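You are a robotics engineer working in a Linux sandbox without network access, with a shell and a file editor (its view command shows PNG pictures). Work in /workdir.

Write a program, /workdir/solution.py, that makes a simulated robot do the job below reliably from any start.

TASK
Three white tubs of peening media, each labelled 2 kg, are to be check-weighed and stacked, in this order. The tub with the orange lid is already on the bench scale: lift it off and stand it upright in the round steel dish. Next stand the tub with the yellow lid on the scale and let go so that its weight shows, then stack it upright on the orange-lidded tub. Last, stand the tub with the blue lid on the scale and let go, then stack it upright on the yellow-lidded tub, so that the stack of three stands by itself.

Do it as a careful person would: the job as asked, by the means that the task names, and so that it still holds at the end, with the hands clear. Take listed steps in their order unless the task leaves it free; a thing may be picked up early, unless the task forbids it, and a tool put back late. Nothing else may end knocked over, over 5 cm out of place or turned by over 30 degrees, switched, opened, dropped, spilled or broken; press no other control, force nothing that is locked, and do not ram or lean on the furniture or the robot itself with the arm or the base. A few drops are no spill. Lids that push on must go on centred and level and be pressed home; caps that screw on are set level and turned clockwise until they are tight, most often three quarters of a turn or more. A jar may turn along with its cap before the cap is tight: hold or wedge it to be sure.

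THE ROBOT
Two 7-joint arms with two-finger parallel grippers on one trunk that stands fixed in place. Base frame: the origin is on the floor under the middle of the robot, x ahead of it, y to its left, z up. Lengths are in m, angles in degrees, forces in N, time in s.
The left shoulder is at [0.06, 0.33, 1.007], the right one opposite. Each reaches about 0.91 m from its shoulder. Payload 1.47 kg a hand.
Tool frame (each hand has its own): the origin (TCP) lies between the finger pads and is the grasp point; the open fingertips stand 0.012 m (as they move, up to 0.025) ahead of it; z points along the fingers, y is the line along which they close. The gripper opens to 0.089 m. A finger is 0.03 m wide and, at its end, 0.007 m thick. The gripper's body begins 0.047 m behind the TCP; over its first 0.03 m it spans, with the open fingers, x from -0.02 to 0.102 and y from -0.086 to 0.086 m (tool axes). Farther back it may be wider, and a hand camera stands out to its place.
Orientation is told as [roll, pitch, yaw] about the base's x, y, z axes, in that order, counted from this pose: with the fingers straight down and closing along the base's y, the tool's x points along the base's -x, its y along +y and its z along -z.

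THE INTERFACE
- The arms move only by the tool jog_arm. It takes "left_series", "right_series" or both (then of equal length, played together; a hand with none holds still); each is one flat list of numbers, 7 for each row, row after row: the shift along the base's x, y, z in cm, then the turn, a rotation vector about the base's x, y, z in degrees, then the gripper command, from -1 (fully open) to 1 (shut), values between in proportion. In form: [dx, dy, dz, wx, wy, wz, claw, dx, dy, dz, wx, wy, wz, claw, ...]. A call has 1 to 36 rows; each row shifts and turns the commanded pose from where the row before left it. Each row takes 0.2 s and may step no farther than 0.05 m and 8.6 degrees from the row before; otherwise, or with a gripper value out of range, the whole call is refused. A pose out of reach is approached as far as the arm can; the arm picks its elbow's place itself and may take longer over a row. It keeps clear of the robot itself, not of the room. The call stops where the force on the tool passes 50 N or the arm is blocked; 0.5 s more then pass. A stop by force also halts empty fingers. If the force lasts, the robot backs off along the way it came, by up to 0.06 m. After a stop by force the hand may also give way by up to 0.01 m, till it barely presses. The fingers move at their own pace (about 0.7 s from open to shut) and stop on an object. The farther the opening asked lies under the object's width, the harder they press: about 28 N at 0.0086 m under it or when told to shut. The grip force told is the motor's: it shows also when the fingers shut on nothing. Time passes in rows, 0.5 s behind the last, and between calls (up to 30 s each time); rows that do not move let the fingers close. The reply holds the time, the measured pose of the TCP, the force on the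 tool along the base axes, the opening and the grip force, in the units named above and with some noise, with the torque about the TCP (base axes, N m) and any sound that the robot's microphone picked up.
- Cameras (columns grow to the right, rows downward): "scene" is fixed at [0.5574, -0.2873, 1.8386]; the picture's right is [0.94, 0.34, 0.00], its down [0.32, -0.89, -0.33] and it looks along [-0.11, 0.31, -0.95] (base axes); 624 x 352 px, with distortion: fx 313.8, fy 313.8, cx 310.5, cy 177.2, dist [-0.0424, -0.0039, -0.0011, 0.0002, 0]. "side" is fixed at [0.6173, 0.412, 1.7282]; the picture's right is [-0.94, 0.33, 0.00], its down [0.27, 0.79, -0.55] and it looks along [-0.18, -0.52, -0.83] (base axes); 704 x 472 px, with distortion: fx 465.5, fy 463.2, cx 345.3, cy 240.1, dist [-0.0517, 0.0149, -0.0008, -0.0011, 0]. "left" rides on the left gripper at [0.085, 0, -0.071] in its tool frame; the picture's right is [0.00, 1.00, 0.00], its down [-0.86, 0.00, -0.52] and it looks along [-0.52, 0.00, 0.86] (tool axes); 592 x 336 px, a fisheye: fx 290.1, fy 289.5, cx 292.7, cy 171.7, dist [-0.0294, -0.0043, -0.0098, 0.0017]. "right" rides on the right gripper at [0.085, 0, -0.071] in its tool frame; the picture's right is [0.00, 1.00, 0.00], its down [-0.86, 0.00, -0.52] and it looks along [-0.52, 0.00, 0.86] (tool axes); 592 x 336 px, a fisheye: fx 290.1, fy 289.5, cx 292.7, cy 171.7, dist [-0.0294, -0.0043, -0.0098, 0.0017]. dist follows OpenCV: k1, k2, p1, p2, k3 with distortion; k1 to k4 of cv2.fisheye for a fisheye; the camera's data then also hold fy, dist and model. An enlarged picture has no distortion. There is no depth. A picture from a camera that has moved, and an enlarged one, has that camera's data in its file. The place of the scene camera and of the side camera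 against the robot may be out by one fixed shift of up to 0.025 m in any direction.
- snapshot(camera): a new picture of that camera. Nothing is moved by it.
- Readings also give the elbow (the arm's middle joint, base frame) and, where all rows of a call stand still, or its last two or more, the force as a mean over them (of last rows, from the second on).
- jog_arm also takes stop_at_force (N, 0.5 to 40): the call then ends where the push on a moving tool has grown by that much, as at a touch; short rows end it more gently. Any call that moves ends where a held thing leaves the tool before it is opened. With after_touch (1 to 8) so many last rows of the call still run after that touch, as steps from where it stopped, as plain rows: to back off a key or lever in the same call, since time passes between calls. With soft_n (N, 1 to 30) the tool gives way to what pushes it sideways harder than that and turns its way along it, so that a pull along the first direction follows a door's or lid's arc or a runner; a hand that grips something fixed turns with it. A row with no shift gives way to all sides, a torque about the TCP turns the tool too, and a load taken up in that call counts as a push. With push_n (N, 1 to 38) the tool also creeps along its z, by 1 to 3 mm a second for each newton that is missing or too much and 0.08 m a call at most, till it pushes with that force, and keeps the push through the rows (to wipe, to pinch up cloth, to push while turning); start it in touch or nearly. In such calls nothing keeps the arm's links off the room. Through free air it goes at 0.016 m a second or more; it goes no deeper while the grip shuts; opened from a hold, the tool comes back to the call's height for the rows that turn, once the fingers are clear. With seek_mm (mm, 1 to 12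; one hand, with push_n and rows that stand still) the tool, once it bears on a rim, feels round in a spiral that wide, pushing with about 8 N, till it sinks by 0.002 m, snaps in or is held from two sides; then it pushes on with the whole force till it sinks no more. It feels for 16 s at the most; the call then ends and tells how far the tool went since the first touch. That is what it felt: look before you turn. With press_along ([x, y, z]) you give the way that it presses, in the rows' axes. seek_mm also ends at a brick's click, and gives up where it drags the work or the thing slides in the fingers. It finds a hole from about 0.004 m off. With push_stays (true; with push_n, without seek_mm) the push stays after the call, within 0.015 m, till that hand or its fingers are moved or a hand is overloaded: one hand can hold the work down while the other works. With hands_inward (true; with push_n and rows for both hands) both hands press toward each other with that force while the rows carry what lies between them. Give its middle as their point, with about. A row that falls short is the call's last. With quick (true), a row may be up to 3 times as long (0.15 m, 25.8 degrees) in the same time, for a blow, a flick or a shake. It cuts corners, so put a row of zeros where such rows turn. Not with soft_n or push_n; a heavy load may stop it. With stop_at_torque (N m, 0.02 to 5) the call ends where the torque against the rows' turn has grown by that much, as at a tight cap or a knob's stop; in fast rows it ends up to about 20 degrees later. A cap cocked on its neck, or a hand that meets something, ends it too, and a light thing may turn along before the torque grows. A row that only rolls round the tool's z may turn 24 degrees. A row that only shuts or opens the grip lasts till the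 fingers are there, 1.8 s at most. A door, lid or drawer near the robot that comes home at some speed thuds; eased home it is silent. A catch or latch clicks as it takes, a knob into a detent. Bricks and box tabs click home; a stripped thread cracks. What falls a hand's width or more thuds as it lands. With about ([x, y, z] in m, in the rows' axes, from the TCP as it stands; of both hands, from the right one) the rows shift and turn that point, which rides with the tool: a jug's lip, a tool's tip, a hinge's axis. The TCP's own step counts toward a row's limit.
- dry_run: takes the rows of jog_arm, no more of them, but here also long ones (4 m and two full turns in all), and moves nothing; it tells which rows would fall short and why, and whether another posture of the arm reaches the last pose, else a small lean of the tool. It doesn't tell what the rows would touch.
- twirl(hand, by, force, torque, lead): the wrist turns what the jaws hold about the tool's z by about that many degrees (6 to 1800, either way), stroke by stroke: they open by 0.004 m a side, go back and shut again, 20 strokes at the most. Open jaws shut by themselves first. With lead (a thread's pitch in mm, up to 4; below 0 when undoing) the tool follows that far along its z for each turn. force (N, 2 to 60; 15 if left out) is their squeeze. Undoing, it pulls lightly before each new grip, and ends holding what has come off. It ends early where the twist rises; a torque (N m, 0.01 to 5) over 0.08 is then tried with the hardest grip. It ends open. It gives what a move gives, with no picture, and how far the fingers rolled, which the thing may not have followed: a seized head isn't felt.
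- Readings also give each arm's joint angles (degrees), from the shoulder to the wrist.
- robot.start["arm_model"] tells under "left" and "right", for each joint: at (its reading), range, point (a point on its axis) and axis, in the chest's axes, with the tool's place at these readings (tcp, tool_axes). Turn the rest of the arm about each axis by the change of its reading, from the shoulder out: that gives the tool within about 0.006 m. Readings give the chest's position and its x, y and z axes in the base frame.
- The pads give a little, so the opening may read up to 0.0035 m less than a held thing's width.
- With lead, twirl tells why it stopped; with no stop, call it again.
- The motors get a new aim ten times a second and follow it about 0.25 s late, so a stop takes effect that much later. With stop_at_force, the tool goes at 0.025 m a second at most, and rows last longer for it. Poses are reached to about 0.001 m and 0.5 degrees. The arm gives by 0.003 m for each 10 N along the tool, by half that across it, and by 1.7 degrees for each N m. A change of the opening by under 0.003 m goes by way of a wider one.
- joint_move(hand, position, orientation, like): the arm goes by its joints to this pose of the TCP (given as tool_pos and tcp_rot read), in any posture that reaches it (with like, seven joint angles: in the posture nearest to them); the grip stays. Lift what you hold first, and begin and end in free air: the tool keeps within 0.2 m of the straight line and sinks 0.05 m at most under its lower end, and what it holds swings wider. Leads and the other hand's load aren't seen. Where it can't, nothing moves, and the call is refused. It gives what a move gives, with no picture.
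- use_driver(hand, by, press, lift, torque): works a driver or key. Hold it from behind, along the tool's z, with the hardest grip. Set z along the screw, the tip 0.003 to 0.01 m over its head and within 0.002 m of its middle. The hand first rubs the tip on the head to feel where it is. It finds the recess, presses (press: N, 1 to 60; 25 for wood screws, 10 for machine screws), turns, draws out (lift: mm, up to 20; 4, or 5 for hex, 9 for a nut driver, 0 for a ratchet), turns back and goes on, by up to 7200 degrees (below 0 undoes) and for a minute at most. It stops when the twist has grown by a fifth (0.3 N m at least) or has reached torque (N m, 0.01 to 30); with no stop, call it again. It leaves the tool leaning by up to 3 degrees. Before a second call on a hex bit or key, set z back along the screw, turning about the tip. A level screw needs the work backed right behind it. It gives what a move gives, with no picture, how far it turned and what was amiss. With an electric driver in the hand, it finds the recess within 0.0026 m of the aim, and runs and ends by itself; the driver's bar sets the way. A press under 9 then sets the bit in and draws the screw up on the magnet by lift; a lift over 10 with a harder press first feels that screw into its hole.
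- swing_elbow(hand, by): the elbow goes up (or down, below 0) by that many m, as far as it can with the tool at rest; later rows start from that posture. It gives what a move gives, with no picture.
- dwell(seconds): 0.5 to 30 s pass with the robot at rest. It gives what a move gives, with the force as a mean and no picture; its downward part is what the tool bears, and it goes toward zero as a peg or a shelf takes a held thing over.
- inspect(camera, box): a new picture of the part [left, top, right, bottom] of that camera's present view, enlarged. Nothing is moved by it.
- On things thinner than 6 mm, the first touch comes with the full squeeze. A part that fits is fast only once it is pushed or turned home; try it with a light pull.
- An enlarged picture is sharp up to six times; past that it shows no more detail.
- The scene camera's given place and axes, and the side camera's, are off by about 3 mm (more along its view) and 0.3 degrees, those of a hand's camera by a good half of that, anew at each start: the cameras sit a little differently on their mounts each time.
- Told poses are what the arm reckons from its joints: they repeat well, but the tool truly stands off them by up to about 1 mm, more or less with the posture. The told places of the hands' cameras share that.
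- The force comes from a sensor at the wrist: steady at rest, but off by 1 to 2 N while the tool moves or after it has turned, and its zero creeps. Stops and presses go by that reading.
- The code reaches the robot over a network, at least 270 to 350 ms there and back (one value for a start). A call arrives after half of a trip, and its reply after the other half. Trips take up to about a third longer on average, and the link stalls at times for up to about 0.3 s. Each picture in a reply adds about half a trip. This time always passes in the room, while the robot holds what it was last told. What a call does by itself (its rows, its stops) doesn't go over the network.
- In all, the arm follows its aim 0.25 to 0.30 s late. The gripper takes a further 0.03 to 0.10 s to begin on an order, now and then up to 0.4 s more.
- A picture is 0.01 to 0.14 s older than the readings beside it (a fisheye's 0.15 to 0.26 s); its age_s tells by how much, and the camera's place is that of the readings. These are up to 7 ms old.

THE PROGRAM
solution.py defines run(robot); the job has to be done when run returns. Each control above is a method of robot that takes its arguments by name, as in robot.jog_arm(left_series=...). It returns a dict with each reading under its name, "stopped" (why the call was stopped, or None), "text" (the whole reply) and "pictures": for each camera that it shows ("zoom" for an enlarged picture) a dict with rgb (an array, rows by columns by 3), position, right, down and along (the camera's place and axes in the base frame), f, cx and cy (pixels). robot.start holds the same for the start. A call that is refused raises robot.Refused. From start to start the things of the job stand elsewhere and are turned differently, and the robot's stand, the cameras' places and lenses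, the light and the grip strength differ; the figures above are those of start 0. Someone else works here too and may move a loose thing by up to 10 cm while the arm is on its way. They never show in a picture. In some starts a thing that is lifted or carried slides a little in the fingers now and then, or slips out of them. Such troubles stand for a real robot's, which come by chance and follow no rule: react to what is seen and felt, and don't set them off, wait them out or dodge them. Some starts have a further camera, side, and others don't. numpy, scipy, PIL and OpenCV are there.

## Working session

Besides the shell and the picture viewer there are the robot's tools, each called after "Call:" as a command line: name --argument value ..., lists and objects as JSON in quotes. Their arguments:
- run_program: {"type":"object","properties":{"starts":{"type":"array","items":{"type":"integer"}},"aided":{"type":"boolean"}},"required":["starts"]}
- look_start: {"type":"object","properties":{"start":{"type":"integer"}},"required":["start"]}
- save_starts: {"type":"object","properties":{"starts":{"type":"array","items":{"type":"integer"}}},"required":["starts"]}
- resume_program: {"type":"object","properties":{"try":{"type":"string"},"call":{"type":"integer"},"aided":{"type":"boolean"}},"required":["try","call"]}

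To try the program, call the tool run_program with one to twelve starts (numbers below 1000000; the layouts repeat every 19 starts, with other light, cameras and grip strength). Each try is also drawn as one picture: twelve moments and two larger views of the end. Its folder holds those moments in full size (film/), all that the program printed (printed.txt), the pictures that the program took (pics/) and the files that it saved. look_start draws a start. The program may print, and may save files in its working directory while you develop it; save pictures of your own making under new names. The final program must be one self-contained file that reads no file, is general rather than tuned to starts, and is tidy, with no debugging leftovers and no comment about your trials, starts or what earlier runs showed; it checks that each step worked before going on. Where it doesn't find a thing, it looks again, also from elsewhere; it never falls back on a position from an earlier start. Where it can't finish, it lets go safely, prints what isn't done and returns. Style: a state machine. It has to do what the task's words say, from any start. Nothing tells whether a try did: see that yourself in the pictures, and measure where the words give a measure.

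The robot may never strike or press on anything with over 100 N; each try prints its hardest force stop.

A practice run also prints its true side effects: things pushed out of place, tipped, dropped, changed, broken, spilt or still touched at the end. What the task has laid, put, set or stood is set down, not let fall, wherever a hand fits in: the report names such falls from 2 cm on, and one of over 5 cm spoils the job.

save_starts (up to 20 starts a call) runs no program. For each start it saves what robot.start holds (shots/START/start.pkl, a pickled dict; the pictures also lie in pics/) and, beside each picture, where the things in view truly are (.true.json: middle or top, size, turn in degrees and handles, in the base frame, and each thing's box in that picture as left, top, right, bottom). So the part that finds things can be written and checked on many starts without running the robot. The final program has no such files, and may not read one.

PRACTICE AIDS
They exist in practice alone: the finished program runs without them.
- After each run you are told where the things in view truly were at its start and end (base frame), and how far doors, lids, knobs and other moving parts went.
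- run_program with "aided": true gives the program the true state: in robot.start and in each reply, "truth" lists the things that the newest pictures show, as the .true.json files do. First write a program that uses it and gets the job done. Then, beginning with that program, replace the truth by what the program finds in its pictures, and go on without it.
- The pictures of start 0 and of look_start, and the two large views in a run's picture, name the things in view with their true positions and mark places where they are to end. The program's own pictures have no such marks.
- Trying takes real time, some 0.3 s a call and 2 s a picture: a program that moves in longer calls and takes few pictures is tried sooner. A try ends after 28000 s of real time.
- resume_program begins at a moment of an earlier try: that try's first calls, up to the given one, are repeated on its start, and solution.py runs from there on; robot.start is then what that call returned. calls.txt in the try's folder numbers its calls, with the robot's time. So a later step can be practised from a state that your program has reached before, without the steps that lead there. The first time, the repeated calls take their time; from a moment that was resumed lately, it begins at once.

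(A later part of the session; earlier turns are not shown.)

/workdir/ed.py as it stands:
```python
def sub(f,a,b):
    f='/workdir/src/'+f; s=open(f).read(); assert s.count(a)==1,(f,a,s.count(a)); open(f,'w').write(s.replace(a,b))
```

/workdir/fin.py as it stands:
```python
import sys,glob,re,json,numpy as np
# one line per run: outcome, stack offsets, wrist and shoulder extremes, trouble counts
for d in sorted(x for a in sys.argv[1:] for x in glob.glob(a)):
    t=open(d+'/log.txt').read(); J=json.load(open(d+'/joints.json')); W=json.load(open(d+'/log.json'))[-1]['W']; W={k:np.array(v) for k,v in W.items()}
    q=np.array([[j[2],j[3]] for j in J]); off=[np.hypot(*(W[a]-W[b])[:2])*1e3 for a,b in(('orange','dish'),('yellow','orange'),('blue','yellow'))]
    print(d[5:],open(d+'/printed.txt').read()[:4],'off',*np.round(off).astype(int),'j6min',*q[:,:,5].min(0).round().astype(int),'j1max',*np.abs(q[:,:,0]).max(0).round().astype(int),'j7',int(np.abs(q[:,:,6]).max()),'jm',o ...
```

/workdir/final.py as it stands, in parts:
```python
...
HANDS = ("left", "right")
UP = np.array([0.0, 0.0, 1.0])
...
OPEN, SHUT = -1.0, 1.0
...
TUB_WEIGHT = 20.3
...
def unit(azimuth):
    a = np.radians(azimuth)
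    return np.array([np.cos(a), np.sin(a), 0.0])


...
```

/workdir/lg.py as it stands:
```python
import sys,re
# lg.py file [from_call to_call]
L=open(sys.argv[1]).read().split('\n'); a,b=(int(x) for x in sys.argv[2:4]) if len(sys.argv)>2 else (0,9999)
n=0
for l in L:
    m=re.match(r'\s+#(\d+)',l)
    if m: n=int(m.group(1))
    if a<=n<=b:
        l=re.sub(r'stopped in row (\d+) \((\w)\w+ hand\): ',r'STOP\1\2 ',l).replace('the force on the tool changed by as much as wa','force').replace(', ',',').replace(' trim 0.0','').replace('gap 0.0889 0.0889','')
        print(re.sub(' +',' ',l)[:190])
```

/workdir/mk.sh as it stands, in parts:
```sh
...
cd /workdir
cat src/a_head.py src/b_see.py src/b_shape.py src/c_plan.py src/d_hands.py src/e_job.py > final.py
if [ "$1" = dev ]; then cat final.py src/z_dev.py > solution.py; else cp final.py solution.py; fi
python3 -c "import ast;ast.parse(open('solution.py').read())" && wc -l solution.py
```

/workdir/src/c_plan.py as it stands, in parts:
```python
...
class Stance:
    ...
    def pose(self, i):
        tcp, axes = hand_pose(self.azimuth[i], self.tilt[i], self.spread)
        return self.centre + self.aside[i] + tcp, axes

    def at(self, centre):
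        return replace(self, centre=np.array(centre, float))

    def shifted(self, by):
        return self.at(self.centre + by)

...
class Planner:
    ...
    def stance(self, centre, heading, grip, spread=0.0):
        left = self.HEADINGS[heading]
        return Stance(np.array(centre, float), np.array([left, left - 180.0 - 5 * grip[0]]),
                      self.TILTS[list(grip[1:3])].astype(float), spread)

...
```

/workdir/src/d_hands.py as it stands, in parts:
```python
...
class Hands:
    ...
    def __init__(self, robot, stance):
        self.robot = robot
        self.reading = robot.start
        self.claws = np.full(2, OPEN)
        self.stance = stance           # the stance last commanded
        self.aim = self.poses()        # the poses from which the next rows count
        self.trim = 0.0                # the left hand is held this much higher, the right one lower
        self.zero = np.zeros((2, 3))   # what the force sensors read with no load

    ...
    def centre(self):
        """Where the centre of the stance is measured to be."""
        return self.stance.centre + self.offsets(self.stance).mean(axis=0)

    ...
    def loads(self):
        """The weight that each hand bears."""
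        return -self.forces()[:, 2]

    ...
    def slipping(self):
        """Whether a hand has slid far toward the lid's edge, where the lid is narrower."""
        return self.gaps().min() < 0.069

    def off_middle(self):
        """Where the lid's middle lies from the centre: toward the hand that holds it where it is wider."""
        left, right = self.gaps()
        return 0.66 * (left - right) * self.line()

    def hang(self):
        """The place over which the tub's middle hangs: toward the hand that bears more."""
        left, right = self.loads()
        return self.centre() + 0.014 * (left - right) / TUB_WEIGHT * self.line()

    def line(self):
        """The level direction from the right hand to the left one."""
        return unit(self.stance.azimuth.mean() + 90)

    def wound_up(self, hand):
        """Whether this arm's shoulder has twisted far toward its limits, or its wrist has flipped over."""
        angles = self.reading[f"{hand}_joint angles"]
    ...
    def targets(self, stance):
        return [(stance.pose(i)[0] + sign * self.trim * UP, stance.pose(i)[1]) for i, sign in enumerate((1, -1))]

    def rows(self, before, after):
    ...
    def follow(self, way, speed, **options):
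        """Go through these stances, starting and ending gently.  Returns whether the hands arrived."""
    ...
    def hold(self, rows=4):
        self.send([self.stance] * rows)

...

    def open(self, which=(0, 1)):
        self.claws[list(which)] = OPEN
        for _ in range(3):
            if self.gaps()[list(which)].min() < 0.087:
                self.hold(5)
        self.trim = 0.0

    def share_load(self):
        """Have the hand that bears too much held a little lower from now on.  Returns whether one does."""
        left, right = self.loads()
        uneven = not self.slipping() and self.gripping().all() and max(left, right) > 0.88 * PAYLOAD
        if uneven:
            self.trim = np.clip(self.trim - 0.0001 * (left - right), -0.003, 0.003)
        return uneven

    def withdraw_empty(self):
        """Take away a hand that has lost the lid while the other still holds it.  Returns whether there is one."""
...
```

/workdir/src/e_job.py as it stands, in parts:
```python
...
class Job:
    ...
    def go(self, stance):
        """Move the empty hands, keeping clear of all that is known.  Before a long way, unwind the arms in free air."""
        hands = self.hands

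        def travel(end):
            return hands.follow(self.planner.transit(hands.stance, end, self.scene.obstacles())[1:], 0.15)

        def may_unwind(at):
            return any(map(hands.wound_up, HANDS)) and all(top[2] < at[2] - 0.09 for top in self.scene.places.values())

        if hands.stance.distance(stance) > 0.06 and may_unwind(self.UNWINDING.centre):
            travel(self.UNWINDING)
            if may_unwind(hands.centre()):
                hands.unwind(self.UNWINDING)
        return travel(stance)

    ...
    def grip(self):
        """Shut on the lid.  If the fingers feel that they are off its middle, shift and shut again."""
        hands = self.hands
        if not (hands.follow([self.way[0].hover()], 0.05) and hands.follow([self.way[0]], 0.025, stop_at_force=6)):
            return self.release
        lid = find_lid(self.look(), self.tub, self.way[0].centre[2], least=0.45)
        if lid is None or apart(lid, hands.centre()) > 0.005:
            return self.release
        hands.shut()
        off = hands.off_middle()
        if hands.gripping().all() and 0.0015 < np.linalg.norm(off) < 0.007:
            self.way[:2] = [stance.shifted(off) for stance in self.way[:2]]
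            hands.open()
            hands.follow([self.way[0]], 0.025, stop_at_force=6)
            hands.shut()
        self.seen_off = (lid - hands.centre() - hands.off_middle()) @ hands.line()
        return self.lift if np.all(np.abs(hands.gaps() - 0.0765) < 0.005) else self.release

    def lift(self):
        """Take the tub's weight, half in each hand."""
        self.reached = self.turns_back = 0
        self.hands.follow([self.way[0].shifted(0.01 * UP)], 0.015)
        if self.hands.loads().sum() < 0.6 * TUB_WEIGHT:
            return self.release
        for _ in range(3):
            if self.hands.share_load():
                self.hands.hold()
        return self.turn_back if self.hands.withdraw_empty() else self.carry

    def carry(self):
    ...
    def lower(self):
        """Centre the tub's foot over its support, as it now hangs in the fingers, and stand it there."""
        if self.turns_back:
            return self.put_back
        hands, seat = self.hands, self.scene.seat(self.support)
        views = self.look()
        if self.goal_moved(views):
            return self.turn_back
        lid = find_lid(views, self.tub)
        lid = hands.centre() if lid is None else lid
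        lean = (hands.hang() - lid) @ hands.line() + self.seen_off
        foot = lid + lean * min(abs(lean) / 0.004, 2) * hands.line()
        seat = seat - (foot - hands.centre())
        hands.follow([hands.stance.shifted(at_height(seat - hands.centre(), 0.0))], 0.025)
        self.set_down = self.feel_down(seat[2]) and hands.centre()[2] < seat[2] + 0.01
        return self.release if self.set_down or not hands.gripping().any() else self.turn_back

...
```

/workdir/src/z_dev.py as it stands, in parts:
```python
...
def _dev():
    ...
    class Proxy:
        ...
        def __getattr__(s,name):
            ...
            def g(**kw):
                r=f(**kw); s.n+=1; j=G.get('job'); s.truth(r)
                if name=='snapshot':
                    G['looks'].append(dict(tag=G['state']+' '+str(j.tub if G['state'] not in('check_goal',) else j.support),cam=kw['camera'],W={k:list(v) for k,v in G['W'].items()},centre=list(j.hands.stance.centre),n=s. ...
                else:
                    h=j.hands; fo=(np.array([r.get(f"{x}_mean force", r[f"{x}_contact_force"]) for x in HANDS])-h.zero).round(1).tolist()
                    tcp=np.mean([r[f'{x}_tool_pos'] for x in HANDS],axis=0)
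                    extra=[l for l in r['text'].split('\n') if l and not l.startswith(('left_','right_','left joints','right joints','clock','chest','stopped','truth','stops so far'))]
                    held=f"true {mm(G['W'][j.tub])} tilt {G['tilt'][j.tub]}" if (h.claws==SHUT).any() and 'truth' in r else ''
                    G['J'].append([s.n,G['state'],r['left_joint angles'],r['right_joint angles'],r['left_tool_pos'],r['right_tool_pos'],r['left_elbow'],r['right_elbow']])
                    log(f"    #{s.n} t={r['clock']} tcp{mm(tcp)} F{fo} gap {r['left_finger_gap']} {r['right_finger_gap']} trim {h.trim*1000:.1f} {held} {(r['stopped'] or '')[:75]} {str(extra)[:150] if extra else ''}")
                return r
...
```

```bash
cd /workdir && ls runs | tail -14 && python3 lg.py runs/030_start47/log.txt 44 64; echo; python3 lg.py runs/030_start44/log.txt 64 80; echo; python3 lg.py runs/030_start46/log.txt 132 150
```

```text
028_start43
029_start39
030_start37
030_start39
030_start40
030_start44
030_start45
030_start46
030_start47
030_start48
030_start49
030_start50
030_start51
030_start52
 #44 t=85.8 tcp[637,-57,974] F[[-0.3,2.4,1.9],[2.5,0.1,1.4]] gap 0.0747 0.078 true [642,-60,988] tilt 0 
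 #45 t=87.9 tcp[636,-57,973] F[[0.1,0.3,0.0],[0.3,0.1,0.2]] gap 0.0885 0.0888 
 #46 t=89.9 tcp[636,-59,973] F[[-0.1,-0.2,0.1],[-0.2,0.2,0.4]] gap 0.0885 0.0888 
 #47 t=92.4 tcp[636,-59,973] F[[-0.2,0.3,0.0],[1.1,-1.5,0.0]] gap 0.0768 0.0765 true [641,-60,988] tilt 0 
lift orange dish done 0
 #48 t=95.1 tcp[636,-59,977] F[[-1.3,2.2,-10.7],[1.2,-2.3,-9.8]] gap 0.0768 0.0765 true [641,-60,992] tilt 0 
carry orange dish done 0
 #49 t=98.2 tcp[640,-1,1014] F[[-1.3,1.1,-11.4],[1.3,-1.3,-9.0]] gap 0.0765 0.0765 true [645,-2,1029] tilt 0 
carry orange dish done 0
 #52 t=102.9 tcp[646,113,1014] F[[-1.9,-1.6,-25.0],[1.8,1.2,4.4]] gap 0.0765 0.0768 true [651,117,1027] tilt 8 
lower orange dish done 0
 #55 t=107.9 tcp[635,68,1012] F[[-0.6,2.3,-21.4],[0.6,-2.7,0.8]] gap 0.0744 0.0765 trim -2.9 true [640,73,1027] tilt 10 
 !! MOVED dish [650,110,892] [648,102,924] tilt 15
 #56 t=110.5 tcp[634,69,986] F[[-1.7,2.8,-17.2],[2.2,-0.5,-1.7]] gap 0.0744 0.0759 trim -2.9 true [640,75,1001] tilt 11 STOP8l the force on the tool changed by as much as w 
 !! MOVED dish [648,102,924] [647,104,917] tilt 12
 #57 t=112.2 tcp[634,70,985] F[[-0.6,2.3,-15.1],[1.2,0.3,-2.9]] gap 0.0744 0.0756 trim -2.9 true [640,77,1000] tilt 12 STOP4l the force on the tool changed by as much as w 
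 #58 t=114.1 tcp[635,70,982] F[[0.8,-0.2,-15.4],[-0.4,0.3,0.5]] gap 0.0744 0.0756 trim -2.9 true [641,78,998] tilt 12 STOP5l the force on the tool changed by as much as w 
 #59 t=116.2 tcp[634,71,982] F[[2.0,-0.2,-11.7],[-1.4,0.3,3.2]] gap 0.0744 0.0756 trim -2.9 true [641,78,998] tilt 12 
 #60 t=118.2 tcp[634,71,982] F[[1.8,-0.5,-8.5],[-0.8,1.1,5.1]] gap 0.0744 0.0753 trim -2.9 true [640,78,998] tilt 12 
release orange dish done 0
 !! MOVED orange [640,78,998] [646,107,984] tilt 0
 !! MOVED dish [646,103,917] [647,108,892] tilt 0
 #61 t=120.7 tcp[634,72,982] F[[-0.0,0.1,-1.7],[0.1,-0.1,-0.0]] gap 0.0888 0.0888 trim -2.9 
 #62 t=124.2 tcp[631,67,1030] F[[-0.0,0.1,-0.2],[0.3,-0.2,-0.1]] gap 0.0888 0.0888 
 sees orange [640,70,996] err [-6,-37,12]
verify orange dish done 0
 sees orange [647,107,982] err [1,0,-2]
next_step orange dish done 1
check_goal yellow scale done 1

 #64 t=139.1 tcp[502,170,1012] F[[0.0,-0.0,0.1],[-0.3,-0.3,-0.0]] gap 0.0887 0.0883 
 #65 t=144.2 tcp[503,168,958] F[[0.1,0.1,-0.3],[0.5,0.2,-0.1]] gap 0.0887 0.0883 
 #68 t=147.6 tcp[503,168,958] F[[-0.3,0.4,0.3],[1.1,-1.5,0.2]] gap 0.0768 0.0764 true [506,165,970] tilt 0 
lift yellow scale done 1
 #69 t=150.3 tcp[504,169,966] F[[-0.4,2.6,-13.5],[-0.0,-2.9,-6.7]] gap 0.0768 0.0764 true [507,166,978] tilt 1 
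 #70 t=152.1 tcp[504,168,966] F[[-0.5,2.7,-13.4],[0.3,-3.0,-7.1]] gap 0.0768 0.0764 trim -0.7 true [507,166,979] tilt 1 
 #71 t=153.8 tcp[504,169,966] F[[-0.7,2.4,-12.4],[0.6,-2.8,-7.9]] gap 0.0768 0.0764 trim -1.3 true [507,166,979] tilt 0 
carry yellow scale done 1
 #72 t=158.2 tcp[483,137,1002] F[[-0.7,7.8,11.9],[-0.1,-0.7,-0.1]] gap 0.0673 0.0775 trim -1.3 true [486,151,988] tilt 11 STOP18l the force on the tool passed its limit at 50 
turn_back yellow scale done 1
carry yellow scale done 1
 #73 t=162.1 tcp[506,167,999] F[[0.7,-1.0,0.4],[0.0,0.1,0.2]] gap 0.0 0.0 trim -1.3 true [499,153,970] tilt 0 STOP15l the held thing left the tool; the commanded 
release yellow scale done 1
 #74 t=164.1 tcp[506,168,998] F[[-0.0,-0.1,0.1],[-0.2,-0.6,0.2]] gap 0.0883 0.0887 trim -1.3 
 #75 t=167.6 tcp[505,168,1054] F[[0.1,-0.1,-0.1],[-0.2,-0.5,-0.0]] gap 0.0883 0.0887 
 sees yellow [509,163,1013] err [10,10,43]
verify yellow scale done 1
 sees yellow [499,153,970] err [0,0,0]
next_step yellow scale done 1
check_goal yellow scale done 1
 #78 t=177.8 tcp[576,-136,1031] F[[0.2,0.3,-0.6],[0.1,-0.0,0.0]] gap 0.0883 0.0887 
approach yellow scale done 1

 #134 t=274.3 tcp[528,-88,1028] F[[0.0,-0.2,0.2],[-0.2,-0.3,-0.0]] gap 0.0888 0.0888 
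 #135 t=279.4 tcp[528,-88,973] F[[0.0,-0.2,-0.2],[0.1,0.1,-0.1]] gap 0.0888 0.0888 
 #138 t=282.8 tcp[529,-89,974] F[[-0.1,0.1,0.0],[0.9,-1.9,2.0]] gap 0.0752 0.076 true [530,-88,988] tilt 0 
lift blue yellow done 4
 #139 t=286.1 tcp[530,-89,982] F[[-4.2,5.3,-7.9],[4.0,-5.2,-12.4]] gap 0.0689 0.076 true [533,-91,996] tilt 0 
carry blue yellow done 4
 #140 t=291.3 tcp[531,-89,1163] F[[-4.5,10.2,-10.6],[4.1,-11.0,-9.7]] gap 0.0611 0.0756 true [533,-92,1177] tilt 2 
turn_back blue yellow done 4
carry blue yellow done 4
 #141 t=296.0 tcp[530,-90,1034] F[[-10.6,13.6,-10.7],[10.5,-13.7,-9.8]] gap 0.0548 0.0752 true [535,-95,1044] tilt 2 
 #142 t=297.5 tcp[530,-89,1042] F[[-4.7,6.0,-5.3],[4.1,-6.5,-9.7]] gap 0.0884 0.0 true [553,-142,988] tilt 0 STOP2r the held thing left the tool; the commanded 
 #143 t=300.2 tcp[524,-81,1069] F[[-0.1,0.1,-0.2],[-0.1,-0.2,-0.0]] gap 0.0884 0.0 true [553,-142,988] tilt 0 
turn_back blue yellow done 4
put_back blue yellow done 4
release blue yellow done 4
 #144 t=302.6 tcp[524,-81,1069] F[[0.0,0.3,-0.2],[-0.1,-0.2,-0.0]] gap 0.0884 0.0888 
 #145 t=306.1 tcp[525,-81,1125] F[[-0.1,0.1,-0.2],[-0.0,-0.0,0.1]] gap 0.0884 0.0888 
 sees blue [531,-89,1055] err [-22,53,67]
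verify blue yellow done 4
 sees blue [553,-142,983] err [0,0,-5]
next_step blue yellow done 4
check_goal blue yellow done 4
 #148 t=312.9 tcp[546,107,1264] F[[-0.3,-0.7,0.1],[0.1,-0.0,-0.1]] gap 0.0884 0.0888 
 sees orange [549,107,983] err [0,0,-1]
 sees yellow [549,108,1103] err [1,1,-1]
 sees dish [548,110,889] err [-2,0,-3]
approach blue yellow done 4
```

```bash
cd /workdir && python3 sm.py 'runs/028*' 'runs/030*' | awk '/log.txt/{print; next} {split($3,a,">"); split(a[2],b,"/"); if (b[1]<74 || b[2]<74 || NF>9 || $9>3) print}' | sed 's#runs/##; s#/log.txt##'; ls runs/030_start46; head -c 600 runs/030_start46/calls.txt
```

```text
028_start32
  y>s gap 77/76>76/76 load 15.7 lat 4 tilt 4
  b>y gap 76/77>76/77 load 13.8 lat 3 tilt 1 #156F
028_start33
  o>d gap 77/75>77/0 load 16.9 lat 3 tilt 5 !! MOVED dish [650, 110, 892] [640, 73, 991] tilt 56 #32LOST
  o>s gap 76/76>76/76 load 12.2 lat 3 tilt 2 !! MOVED dish [640, 73, 990] [640, 97, 947] tilt 28 !! MOVED dish [640, 97, 947] [641, 111, 892] tilt 0
  y>o gap 77/76>76/66 load 14.7 lat 11 tilt 2 !! MOVED yellow [641, 115, 1105] [640, 111, 1104] tilt 0
  b>s gap 77/76>0/0 load 19.4 lat 4 tilt 15 #176LOST
  b>s gap 81/77>76/76 load 12.8 lat 7 tilt 15 !! MOVED blue [630, -81, 996] [629, -82, 988] tilt 0
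028_start34
028_start35
  y>s gap 77/75>0/52 load 16.2 lat 3 tilt 2 #61LOST make_room
  y>s gap 78/76>49/74 load 16.0 lat 12 tilt 9 #116F #118LOST
  b>y gap 78/76>77/73 load 13.5 lat 5 tilt 1
028_start36
028_start37
  o>d gap 77/77>73/74 load 18.1 lat 5 tilt 17
  y>s gap 77/76>76/70 load 13.0 lat 7 tilt 2 search search
  y>o gap 0/0>0/0 load 0.0 lat 0 tilt 0
  y>o gap 0/0>0/0 load 0.0 lat 0 tilt 0 search
  y>o gap 0/0>0/0 load 0.0 lat 0 tilt 0 search search search
  y>o gap 0/0>0/0 load 0.0 lat 0 tilt 0 let_go_safely
028_start38
028_start39
  o>d gap 75/78>72/78 load 12.5 lat 6 tilt 1
  y>s gap 74/77>72/77 load 13.4 lat 8 tilt 2
  y>o gap 0/0>0/0 load 0.0 lat 0 tilt 0
  y>o gap 0/0>0/0 load 0.0 lat 0 tilt 0
  y>o gap 0/0>0/0 load 0.0 lat 0 tilt 0
  y>o gap 0/0>0/0 load 0.0 lat 0 tilt 0
  y>o gap 0/0>0/0 load 0.0 lat 0 tilt 0
  y>o gap 0/0>0/0 load 0.0 lat 0 tilt 0
  y>o gap 0/0>0/0 load 0.0 lat 0 tilt 0
  y>o gap 0/0>0/0 load 0.0 lat 0 tilt 0
  y>o gap 0/0>0/0 load 0.0 lat 0 tilt 0
  y>o gap 0/0>0/0 load 0.0 lat 0 tilt 0 let_go_safely
028_start40
  y>o gap 77/76>74/0 load 13.5 lat 18 tilt 5 turn_back #84F #85F #89F
  y>o gap 0/0>0/0 load 0.0 lat 0 tilt 0
  y>o gap 0/0>0/0 load 0.0 lat 0 tilt 0
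  y>o gap 0/0>0/0 load 0.0 lat 0 tilt 0
  y>o gap 0/0>0/0 load 0.0 lat 0 tilt 0
  y>o gap 0/0>0/0 load 0.0 lat 0 tilt 0
  y>o gap 0/0>0/0 load 0.0 lat 0 tilt 0
  y>o gap 0/0>0/0 load 0.0 lat 0 tilt 0
  y>o gap 0/0>0/0 load 0.0 lat 0 tilt 0
  b>s gap 77/77>76/76 load 18.2 lat 3 tilt 9 turn_back #219F !! MOVED blue [545, -285, 983] [548, -288, 970] tilt 0
  b>s gap 0/0>0/0 load 0.0 lat 0 tilt 0
  b>s gap 0/0>0/0 load 0.0 lat 0 tilt 0
  b>s gap 0/0>0/0 load 0.0 lat 0 tilt 0
  b>s gap 0/0>0/0 load 0.0 lat 0 tilt 0
  b>s gap 0/0>0/0 load 0.0 lat 0 tilt 0
  b>s gap 0/0>0/0 load 0.0 lat 0 tilt 0
  b>s gap 0/0>0/0 load 0.0 lat 0 tilt 0
  b>s gap 0/0>0/0 load 0.0 lat 0 tilt 0
  b>s gap 0/0>0/0 load 0.0 lat 0 tilt 0 let_go_safely
028_start41
  y>s gap 0/0>0/0 load 0.0 lat 0 tilt 0 !! MOVED yellow [550, 250, 970] [469, 307, 970] tilt 0 #44F
028_start42
  o>d gap 76/77>73/77 load 11.6 lat 7 tilt 0
  b>s gap 76/77>0/0 load 13.6 lat 2 tilt 1 #122LOST
  b>s gap 73/76>73/76 load 0.0 lat 4 tilt 0
028_start43
030_start37
  y>s gap 0/0>0/0 load 0.0 lat 0 tilt 0 !! MOVED yellow [600, 250, 970] [513, 257, 970] tilt 0 #44F
  y>s gap 77/76>77/70 load 14.0 lat 7 tilt 3
030_start39
  o>d gap 70/78>79/69 load 13.7 lat 4 tilt 1
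  y>o gap 74/77>73/77 load 14.4 lat 4 tilt 3 !! MOVED blue [590, -280, 970] [498, -269, 970] tilt 0
030_start40
030_start44
  y>s gap 77/76>0/0 load 13.3 lat 4 tilt 1 #53LOST
  y>s gap 77/76>0/0 load 13.5 lat 8 tilt 11 #72F turn_back #73LOST
  y>s gap 76/77>72/76 load 13.5 lat 7 tilt 2
  b>s gap 72/77>79/0 load 17.5 lat 12 tilt 2 #153LOST turn_back !! MOVED blue [585, -274, 976] [583, -270, 970] tilt 0
030_start45
  y>s gap 76/76>76/76 load 14.6 lat 3 tilt 3 !! MOVED yellow [528, -135, 992] [527, -133, 988] tilt 0
030_start46
  o>d gap 76/77>70/77 load 11.6 lat 11 tilt 2
  y>s gap 76/76>76/70 load 14.6 lat 8 tilt 6 !! MOVED yellow [528, -79, 993] [525, -73, 988] tilt 0
  b>y gap 75/76>55/75 load 12.4 lat 17 tilt 2 turn_back #142LOST turn_back
030_start47
  o>d gap 75/78>0/0 load 10.3 lat 3 tilt 0 #29LOST
  o>d gap 75/78>74/75 load 25.0 lat 3 tilt 12 !! MOVED dish [650, 110, 892] [648, 102, 924] tilt 15 #56F !! MOVED dish [648, 102, 924] [647, 104, 917] tilt 12 #57F #58F !! MOVED orange [640, 78, 998] [646, 107, 984] tilt 0 !! MOVED dish [646, 103, 917] [647, 108, 892] tilt 0
  b>y gap 76/77>70/73 load 13.6 lat 11 tilt 2
030_start48
  y>s gap 75/77>73/77 load 14.1 lat 7 tilt 3
030_start49
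030_start50
  o>d gap 77/77>76/77 load 14.0 lat 6 tilt 3 !! MOVED orange [549, 59, 988] [549, 58, 984] tilt 0
  y>s gap 76/77>76/76 load 14.3 lat 4 tilt 5 !! MOVED yellow [529, -136, 994] [529, -135, 988] tilt 0
030_start51
  o>d gap 78/76>77/72 load 14.0 lat 6 tilt 2
  y>s gap 0/0>0/0 load 0.0 lat 0 tilt 0 !! MOVED yellow [550, 250, 970] [600, 283, 970] tilt 0 #43F
  y>s gap 78/76>76/71 load 13.3 lat 6 tilt 2
  b>s gap 77/76>75/76 load 13.7 lat 6 tilt 2 #128F
  b>y gap 78/76>73/76 load 14.2 lat 7 tilt 3
  b>y gap 76/71>70/77 load 0.0 lat 4 tilt 0
  b>y gap 76/72>72/75 load 13.3 lat 3 tilt 1
030_start52
  b>s gap 77/77>0/36 load 13.5 lat 13 tilt 1 #130LOST !! MOVED blue [630, -76, 988] [633, -69, 988] tilt 0 make_room
  b>y gap 77/78>75/78 load 14.5 lat 6 tilt 1 #195F
calls.txt
film
film.png
joints.json
log.json
log.txt
pics
printed.txt
solution.py
1 4.2 s jog_arm
2 6.7 s jog_arm
3 7.0 s snapshot
4 7.5 s snapshot
5 15.0 s jog_arm
6 15.3 s snapshot
7 15.9 s snapshot
8 21.1 s jog_arm
9 21.4 s snapshot
10 21.9 s snapshot
11 25.0 s jog_arm
12 25.3 s snapshot
13 25.8 s snapshot
14 28.0 s jog_arm
15 33.1 s jog_arm
16 33.5 s snapshot
17 33.9 s snapshot
18 36.4 s jog_arm
19 39.1 s jog_arm
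20 42.8 s jog_arm
21 43.1 s snapshot
22 43.6 s snapshot
23 48.3 s jog_arm
24 48.6 s snapshot
25 49.0 s snapshot
26 51.4 s jog_arm
27 55.0 s jog_arm
28 57.1 s jog_arm
29 59.1 s jog_arm
30 61.2 s jog_arm
31 63.3 s jog_arm
32 66.8 s jog_arm
33 67.1 s snapshot
34 6
```

```bash
cd /workdir && cp -r src src_v3 && python3 - <<'E'
from ed import sub
sub('c_plan.py','''    def at(self, centre):
''','''    def line(self):
        """The level direction from the right hand to the left one."""
        return unit(self.azimuth.mean() + 90)

    def at(self, centre):
''')
sub('d_hands.py','''    def line(self):
        """The level direction from the right hand to the left one."""
        return unit(self.stance.azimuth.mean() + 90)

''','')
sub('d_hands.py','0.66 * (left - right) * self.line()','0.66 * (left - right) * self.stance.line()')
sub('d_hands.py','''        """The place over which the tub's middle hangs: toward the hand that bears more."""
        left, right = self.loads()
        return self.centre() + 0.014 * (left - right) / TUB_WEIGHT * self.line()
''','''        """The place over which the tub's middle hangs: toward the hand that bears more, as far as that tells."""
        left, right = self.loads()
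        return self.centre() + 0.014 * np.clip((left - right) / TUB_WEIGHT, -0.6, 0.6) * self.stance.line()
''')
sub('d_hands.py','''        self.zero = np.zeros''','''        self.brace = 0.0               # each hand is held this much nearer to the other
        self.zero = np.zeros''')
sub('d_hands.py','''        return [(stance.pose(i)[0] + sign * self.trim * UP, stance.pose(i)[1]) for i, sign in enumerate((1, -1))]
''','''        bias = self.trim * UP - self.brace * stance.line()
        return [(stance.pose(i)[0] + sign * bias, stance.pose(i)[1]) for i, sign in enumerate((1, -1))]
''')
sub('d_hands.py','''    def open(self, which=(0, 1)):
''','''    def press_together(self):
        """Brace the hands toward each other, or the round lid would tend to squeeze out of them."""
        self.brace = 0.003
        self.hold(3)

    def open(self, which=(0, 1)):
        if self.brace:
            self.brace = 0.0
            self.hold(2)
''')
sub('e_job.py','''        self.seen_off = (lid - hands.centre() - hands.off_middle()) @ hands.line()''','''        self.seen_off = (lid - hands.centre() - hands.off_middle()) @ hands.stance.line()''')
sub('e_job.py','''        lean = (hands.hang() - lid) @ hands.line() + self.seen_off
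        foot = lid + lean * min(abs(lean) / 0.004, 2) * hands.line()
''','''        lean = (hands.hang() - lid) @ hands.stance.line() + self.seen_off
        foot = lid + lean * min(abs(lean) / 0.004, 2) * hands.stance.line()
''')
sub('e_job.py','''        self.reached = self.turns_back = 0
        self.hands.follow([self.way[0].shifted(0.01 * UP)], 0.015)
        if self.hands.loads().sum() < 0.6 * TUB_WEIGHT:
            return self.release
        for _ in range(3):
            if self.hands.share_load():
                self.hands.hold()
        return self.turn_back if self.hands.withdraw_empty() else self.carry
''','''        hands = self.hands
        self.reached = self.turns_back = 0
        hands.press_together()
        hands.follow([self.way[0].shifted(0.01 * UP)], 0.015)
        if hands.loads().sum() < 0.6 * TUB_WEIGHT:
            return self.release
        for _ in range(3):
            if hands.share_load():
                hands.hold()
        return self.put_back if hands.slipping() else self.carry
''')
sub('z_dev.py',"r['left_elbow'],r['right_elbow']])","r['left_elbow'],r['right_elbow'],dict(F=[r.get(f'{x}_mean force', r[f'{x}_contact_force']) for x in HANDS],T=[r[f'{x}_wrist_torque'] for x in HANDS],shut=bool((h.claws==SHUT).all()),true=list(G['W'].get(j.tub,[])),tilt=G['tilt'].get(j.tub),line=list(h.stance.line()),centre=list(h.centre()),raw=[t for t in r.get('truth',[]) if NAMES.get(t['name'])==j.tub])])")
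E
./mk.sh dev
```

```text
1174 solution.py
```

Call:
run_program --starts '[46,47,44,35,51,52]' --aided true

```text
start 46: the program ran to its end; ended at 433 s after 207 calls; force stops 0; side effects: none; picture: runs/031_start46/film.png
truly, at the start (base frame, m): coarse steel shot tub middle [0.53, -0.07, 0.928], turned -90.0 degrees; steel parts dish middle [0.55, 0.11, 0.871], turned -90.0 degrees; fine steel shot tub middle [0.55, 0.25, 0.91], turned -90.0 degrees; bench scale middle [0.53, -0.07, 0.859], turned -90.0 degrees; ceramic bead tub middle [0.54, -0.23, 0.91], turned -90.0 degrees; bench scale tare button middle [0.444, -0.125, 0.869], slid to -0.0 (shut 0.0, open 0.002)
truly, at the end (base frame, m): coarse steel shot tub middle [0.549, 0.108, 0.924], turned -120.0 degrees; steel parts dish middle [0.55, 0.11, 0.871], turned -90.0 degrees; fine steel shot tub middle [0.548, 0.107, 1.044], turned -74.0 degrees; bench scale middle [0.53, -0.07, 0.859], turned -90.0 degrees; ceramic bead tub middle [0.547, 0.104, 1.164], turned -110.0 degrees; bench scale tare button middle [0.444, -0.125, 0.869], slid to -0.0 (shut 0.0, open 0.002)
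truly, parts that move: bench scale tare button slides from 0 (shut) to 2 (open) mm: -0 at the start, -0 to -0 on the way, -0 at the end; start button slides from 0 (shut) to 4 (open) mm: -0 at the start, -0 to -0 on the way, -0 at the end; main switch turns from 0 (shut) to 90 (open) degrees: 90 at the start, 90 to 90 on the way, 90 at the end; stop button slides from 0 (shut) to 4 (open) mm: -0 at the start, -0 to -0 on the way, -0 at the end
Done: the tubs are weighed and stand stacked in the dish.
tries [1, 2, 2, 1, 1, 1] {} {'search': 1, 'turn_back': 1} t 432.0

start 47: the program ran to its end; ended at 509 s after 252 calls; force stops 0; side effects: none; picture: runs/031_start47/film.png
truly, at the start (base frame, m): coarse steel shot tub middle [0.63, -0.07, 0.928], turned -90.0 degrees; steel parts dish middle [0.65, 0.11, 0.871], turned -90.0 degrees; fine steel shot tub middle [0.65, 0.25, 0.91], turned -90.0 degrees; bench scale middle [0.63, -0.07, 0.859], turned -90.0 degrees; ceramic bead tub middle [0.64, -0.23, 0.91], turned -90.0 degrees; bench scale tare button middle [0.544, -0.125, 0.869], slid to -0.0 (shut 0.0, open 0.002)
truly, at the end (base frame, m): coarse steel shot tub middle [0.648, 0.105, 0.924], turned -84.0 degrees; steel parts dish middle [0.651, 0.112, 0.871], turned -89.0 degrees; fine steel shot tub middle [0.647, 0.102, 1.044], turned -81.0 degrees; bench scale middle [0.63, -0.07, 0.859], turned -90.0 degrees; ceramic bead tub middle [0.645, 0.101, 1.164], turned -122.0 degrees; bench scale tare button middle [0.544, -0.125, 0.869], slid to -0.0 (shut 0.0, open 0.002)
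truly, parts that move: bench scale tare button slides from 0 (shut) to 2 (open) mm: -0 at the start, -0 to -0 on the way, -0 at the end; start button slides from 0 (shut) to 4 (open) mm: -0 at the start, -0 to -0 on the way, -0 at the end; stop button slides from 0 (shut) to 4 (open) mm: -0 at the start, -0 to -0 on the way, -0 at the end
Done: the tubs are weighed and stand stacked in the dish.
tries [2, 1, 1, 1, 3, 1] {0: 1, 4: 1} {'search': 1, 'turn_back': 0} t 508.2

start 44: the program ran to its end; ended at 366 s after 176 calls; force stops 0; side effects: none; picture: runs/031_start44/film.png
truly, at the start (base frame, m): coarse steel shot tub middle [0.58, -0.12, 0.928], turned -90.0 degrees; steel parts dish middle [0.6, 0.06, 0.871], turned -90.0 degrees; fine steel shot tub middle [0.6, 0.2, 0.91], turned -90.0 degrees; bench scale middle [0.58, -0.12, 0.859], turned -90.0 degrees; ceramic bead tub middle [0.59, -0.28, 0.91], turned -90.0 degrees; bench scale tare button middle [0.494, -0.175, 0.869], slid to -0.0 (shut 0.0, open 0.002)
truly, at the end (base frame, m): coarse steel shot tub middle [0.598, 0.06, 0.924], turned -80.0 degrees; steel parts dish middle [0.6, 0.06, 0.871], turned -90.0 degrees; fine steel shot tub middle [0.597, 0.057, 1.044], turned -35.0 degrees; bench scale middle [0.58, -0.12, 0.859], turned -90.0 degrees; ceramic bead tub middle [0.596, 0.055, 1.164], turned -111.0 degrees; bench scale tare button middle [0.494, -0.175, 0.869], slid to -0.0 (shut 0.0, open 0.002)
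truly, parts that move: bench scale tare button slides from 0 (shut) to 2 (open) mm: -0 at the start, -0 to -0 on the way, -0 at the end; start button slides from 0 (shut) to 4 (open) mm: -0 at the start, -0 to -0 on the way, -0 at the end; stop button slides from 0 (shut) to 4 (open) mm: -0 at the start, -0 to -0 on the way, -0 at the end
Done: the tubs are weighed and stand stacked in the dish.
tries [1, 1, 1, 1, 1, 1] {} {'search': 1, 'turn_back': 0} t 364.5

start 35: the program ran to its end; ended at 369 s after 181 calls; force stops 0; side effects: none; picture: runs/031_start35/film.png
truly, at the start (base frame, m): coarse steel shot tub middle [0.63, -0.07, 0.928], turned -90.0 degrees; steel parts dish middle [0.65, 0.11, 0.871], turned -90.0 degrees; fine steel shot tub middle [0.65, 0.25, 0.91], turned -90.0 degrees; bench scale middle [0.63, -0.07, 0.859], turned -90.0 degrees; ceramic bead tub middle [0.64, -0.23, 0.91], turned -90.0 degrees; bench scale tare button middle [0.544, -0.125, 0.869], slid to -0.0 (shut 0.0, open 0.002)
truly, at the end (base frame, m): coarse steel shot tub middle [0.648, 0.11, 0.924], turned -80.0 degrees; steel parts dish middle [0.65, 0.111, 0.871], turned -90.0 degrees; fine steel shot tub middle [0.648, 0.111, 1.044], turned -75.0 degrees; bench scale middle [0.63, -0.07, 0.859], turned -90.0 degrees; ceramic bead tub middle [0.647, 0.105, 1.164], turned -115.0 degrees; bench scale tare button middle [0.544, -0.125, 0.869], slid to -0.0 (shut 0.0, open 0.002)
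truly, parts that move: bench scale tare button slides from 0 (shut) to 2 (open) mm: -0 at the start, -0 to -0 on the way, -0 at the end; start button slides from 0 (shut) to 4 (open) mm: -0 at the start, -0 to -0 on the way, -0 at the end; stop button slides from 0 (shut) to 4 (open) mm: -0 at the start, -0 to -0 on the way, -0 at the end
Done: the tubs are weighed and stand stacked in the dish.
tries [1, 1, 1, 1, 1, 1] {} {'search': 1, 'turn_back': 0} t 368.2

start 51: the program ran to its end; ended at 431 s after 217 calls; force stops 0; side effects: none; picture: runs/031_start51/film.png
truly, at the start (base frame, m): coarse steel shot tub middle [0.53, -0.07, 0.928], turned -90.0 degrees; steel parts dish middle [0.55, 0.11, 0.871], turned -90.0 degrees; fine steel shot tub middle [0.55, 0.25, 0.91], turned -90.0 degrees; bench scale middle [0.53, -0.07, 0.859], turned -90.0 degrees; ceramic bead tub middle [0.54, -0.23, 0.91], turned -90.0 degrees; bench scale tare button middle [0.444, -0.125, 0.869], slid to -0.0 (shut 0.0, open 0.002)
truly, at the end (base frame, m): coarse steel shot tub middle [0.549, 0.108, 0.924], turned -110.0 degrees; steel parts dish middle [0.55, 0.111, 0.871], turned -90.0 degrees; fine steel shot tub middle [0.549, 0.105, 1.044], turned -56.0 degrees; bench scale middle [0.53, -0.07, 0.859], turned -90.0 degrees; ceramic bead tub middle [0.548, 0.103, 1.164], turned -118.0 degrees; bench scale tare button middle [0.444, -0.125, 0.869], slid to -0.0 (shut 0.0, open 0.002)
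truly, parts that move: bench scale tare button slides from 0 (shut) to 2 (open) mm: -0 at the start, -0 to -0 on the way, -0 at the end; main switch turns from 0 (shut) to 90 (open) degrees: 90 at the start, 90 to 90 on the way, 90 at the end; start button slides from 0 (shut) to 4 (open) mm: -0 at the start, -0 to -0 on the way, -0 at the end
Done: the tubs are weighed and stand stacked in the dish.
tries [1, 1, 2, 1, 2, 1] {4: 1} {'search': 1, 'turn_back': 0} t 430.2

start 52: the program ran to its end; ended at 462 s after 221 calls; force stops 0; side effects: none; picture: runs/031_start52/film.png
truly, at the start (base frame, m): coarse steel shot tub middle [0.63, -0.07, 0.928], turned -90.0 degrees; steel parts dish middle [0.65, 0.11, 0.871], turned -90.0 degrees; fine steel shot tub middle [0.65, 0.25, 0.91], turned -90.0 degrees; bench scale middle [0.63, -0.07, 0.859], turned -90.0 degrees; ceramic bead tub middle [0.64, -0.23, 0.91], turned -90.0 degrees
truly, at the end (base frame, m): coarse steel shot tub middle [0.649, 0.108, 0.924], turned -80.0 degrees; steel parts dish middle [0.65, 0.109, 0.871], turned -90.0 degrees; fine steel shot tub middle [0.648, 0.107, 1.044], turned -73.0 degrees; bench scale middle [0.63, -0.07, 0.859], turned -90.0 degrees; ceramic bead tub middle [0.646, 0.103, 1.164], turned -115.0 degrees; bench scale tare button middle [0.544, -0.125, 0.869], slid to -0.0 (shut 0.0, open 0.002)
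truly, parts that move: bench scale tare button slides from 0 (shut) to 2 (open) mm: -0 at the start, -0 to -0 on the way, -0 at the end; start button slides from 0 (shut) to 4 (open) mm: -0 at the start, -0 to -0 on the way, -0 at the end; stop button slides from 0 (shut) to 4 (open) mm: -0 at the start, -0 to -0 on the way, -0 at the end
Done: the tubs are weighed and stand stacked in the dish.
tries [1, 1, 2, 1, 2, 1] {} {'search': 1, 'turn_back': 0} t 460.3
```

```bash
cd /workdir && python3 fin.py 'runs/031*'; python3 sm.py 'runs/031*' | sed 's#runs/##; s#/log.txt##'
```

```text
031_start35 Done off 2 1 6 j6min 10 32 j1max 66 82 j7 131 jm 0 lost 0 short 0 F 0 room 0 back 0 moved 1
031_start44 Done off 2 3 2 j6min 20 30 j1max 45 85 j7 141 jm 0 lost 0 short 0 F 0 room 0 back 0 moved 0
031_start46 Done off 2 1 3 j6min 20 14 j1max 42 134 j7 135 jm 0 lost 0 short 0 F 2 room 0 back 1 moved 2
031_start47 Done off 8 3 2 j6min 1 34 j1max 54 78 j7 130 jm 0 lost 1 short 0 F 1 room 0 back 0 moved 1
031_start51 Done off 3 3 2 j6min 19 25 j1max 36 76 j7 149 jm 0 lost 1 short 0 F 1 room 0 back 0 moved 0
031_start52 Done off 1 1 4 j6min 32 32 j1max 176 56 j7 130 jm 1 lost 2 short 0 F 1 room 0 back 0 moved 0
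031_start35
  o>d gap 77/76>75/75 load 11.7 lat 7 tilt 2
  y>s gap 77/76>74/79 load 18.6 lat 8 tilt 8 !! MOVED yellow [628, -82, 993] [626, -80, 988] tilt 0
  y>o gap 78/75>76/76 load 12.4 lat 7 tilt 1
  b>s gap 76/76>76/76 load 12.8 lat 10 tilt 1
  b>y gap 78/76>78/74 load 14.2 lat 9 tilt 3
031_start44
  o>d gap 78/77>78/77 load 11.0 lat 5 tilt 1
  y>s gap 76/77>76/77 load 13.7 lat 6 tilt 2
  y>o gap 77/78>76/77 load 12.7 lat 5 tilt 2
  b>s gap 75/77>75/77 load 14.0 lat 15 tilt 1
  b>y gap 78/76>78/76 load 13.7 lat 9 tilt 2
031_start46
  o>d gap 76/77>75/76 load 13.0 lat 10 tilt 2
  y>s gap 0/0>0/0 load 0.0 lat 0 tilt 0 !! MOVED yellow [550, 250, 970] [491, 327, 970] tilt 0 #48F
  y>s gap 76/75>76/75 load 14.2 lat 7 tilt 2
  y>o gap 77/76>77/34 load 12.1 lat 30 tilt 2 turn_back #100F !! MOVED yellow [538, -61, 988] [541, -50, 988] tilt 0
  y>o gap 76/77>76/77 load 13.2 lat 5 tilt 1
  b>s gap 75/76>75/76 load 13.9 lat 9 tilt 0
  b>y gap 76/76>76/76 load 13.3 lat 9 tilt 1
031_start47
  o>d gap 76/77>75/78 load 25.4 lat 5 tilt 15 #34F !! MOVED orange [642, 97, 1003] [644, 118, 984] tilt 0
  o>d gap 75/78>77/77 load 13.4 lat 5 tilt 1
  y>s gap 76/77>74/77 load 15.0 lat 11 tilt 1
  y>o gap 76/78>76/78 load 12.2 lat 7 tilt 1
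  b>s gap 76/77>79/75 load 16.5 lat 9 tilt 4
  b>y gap 77/77>0/0 load 12.3 lat 10 tilt 0 #184LOST
  b>y gap 77/77>76/77 load 13.1 lat 9 tilt 1
  b>y gap 79/75>72/76 load 10.5 lat 10 tilt 1
031_start51
  o>d gap 78/76>78/74 load 14.6 lat 8 tilt 2
  y>s gap 78/76>77/74 load 15.1 lat 8 tilt 3
  y>o gap 78/76>0/0 load 10.5 lat 3 tilt 1 #88LOST
  y>o gap 77/76>77/70 load 12.7 lat 5 tilt 3 #114F
  b>s gap 77/76>76/76 load 13.8 lat 11 tilt 4
  b>y gap 77/76>77/76 load 13.3 lat 12 tilt 2
  b>y gap 76/74>76/74 load 11.1 lat 5 tilt 1
031_start52
  o>d gap 76/77>76/77 load 11.9 lat 7 tilt 1
  y>s gap 76/77>74/75 load 15.3 lat 10 tilt 2 #73F
  y>o gap 76/77>0/0 load 9.9 lat 6 tilt 0 #93LOST
  y>o gap 77/78>77/78 load 11.1 lat 6 tilt 1
  b>s gap 76/77>76/77 load 13.9 lat 9 tilt 1
  b>y gap 77/78>0/0 load 10.3 lat 10 tilt 34 #179LOST
  b>y gap 76/78>75/77 load 13.1 lat 7 tilt 2
```

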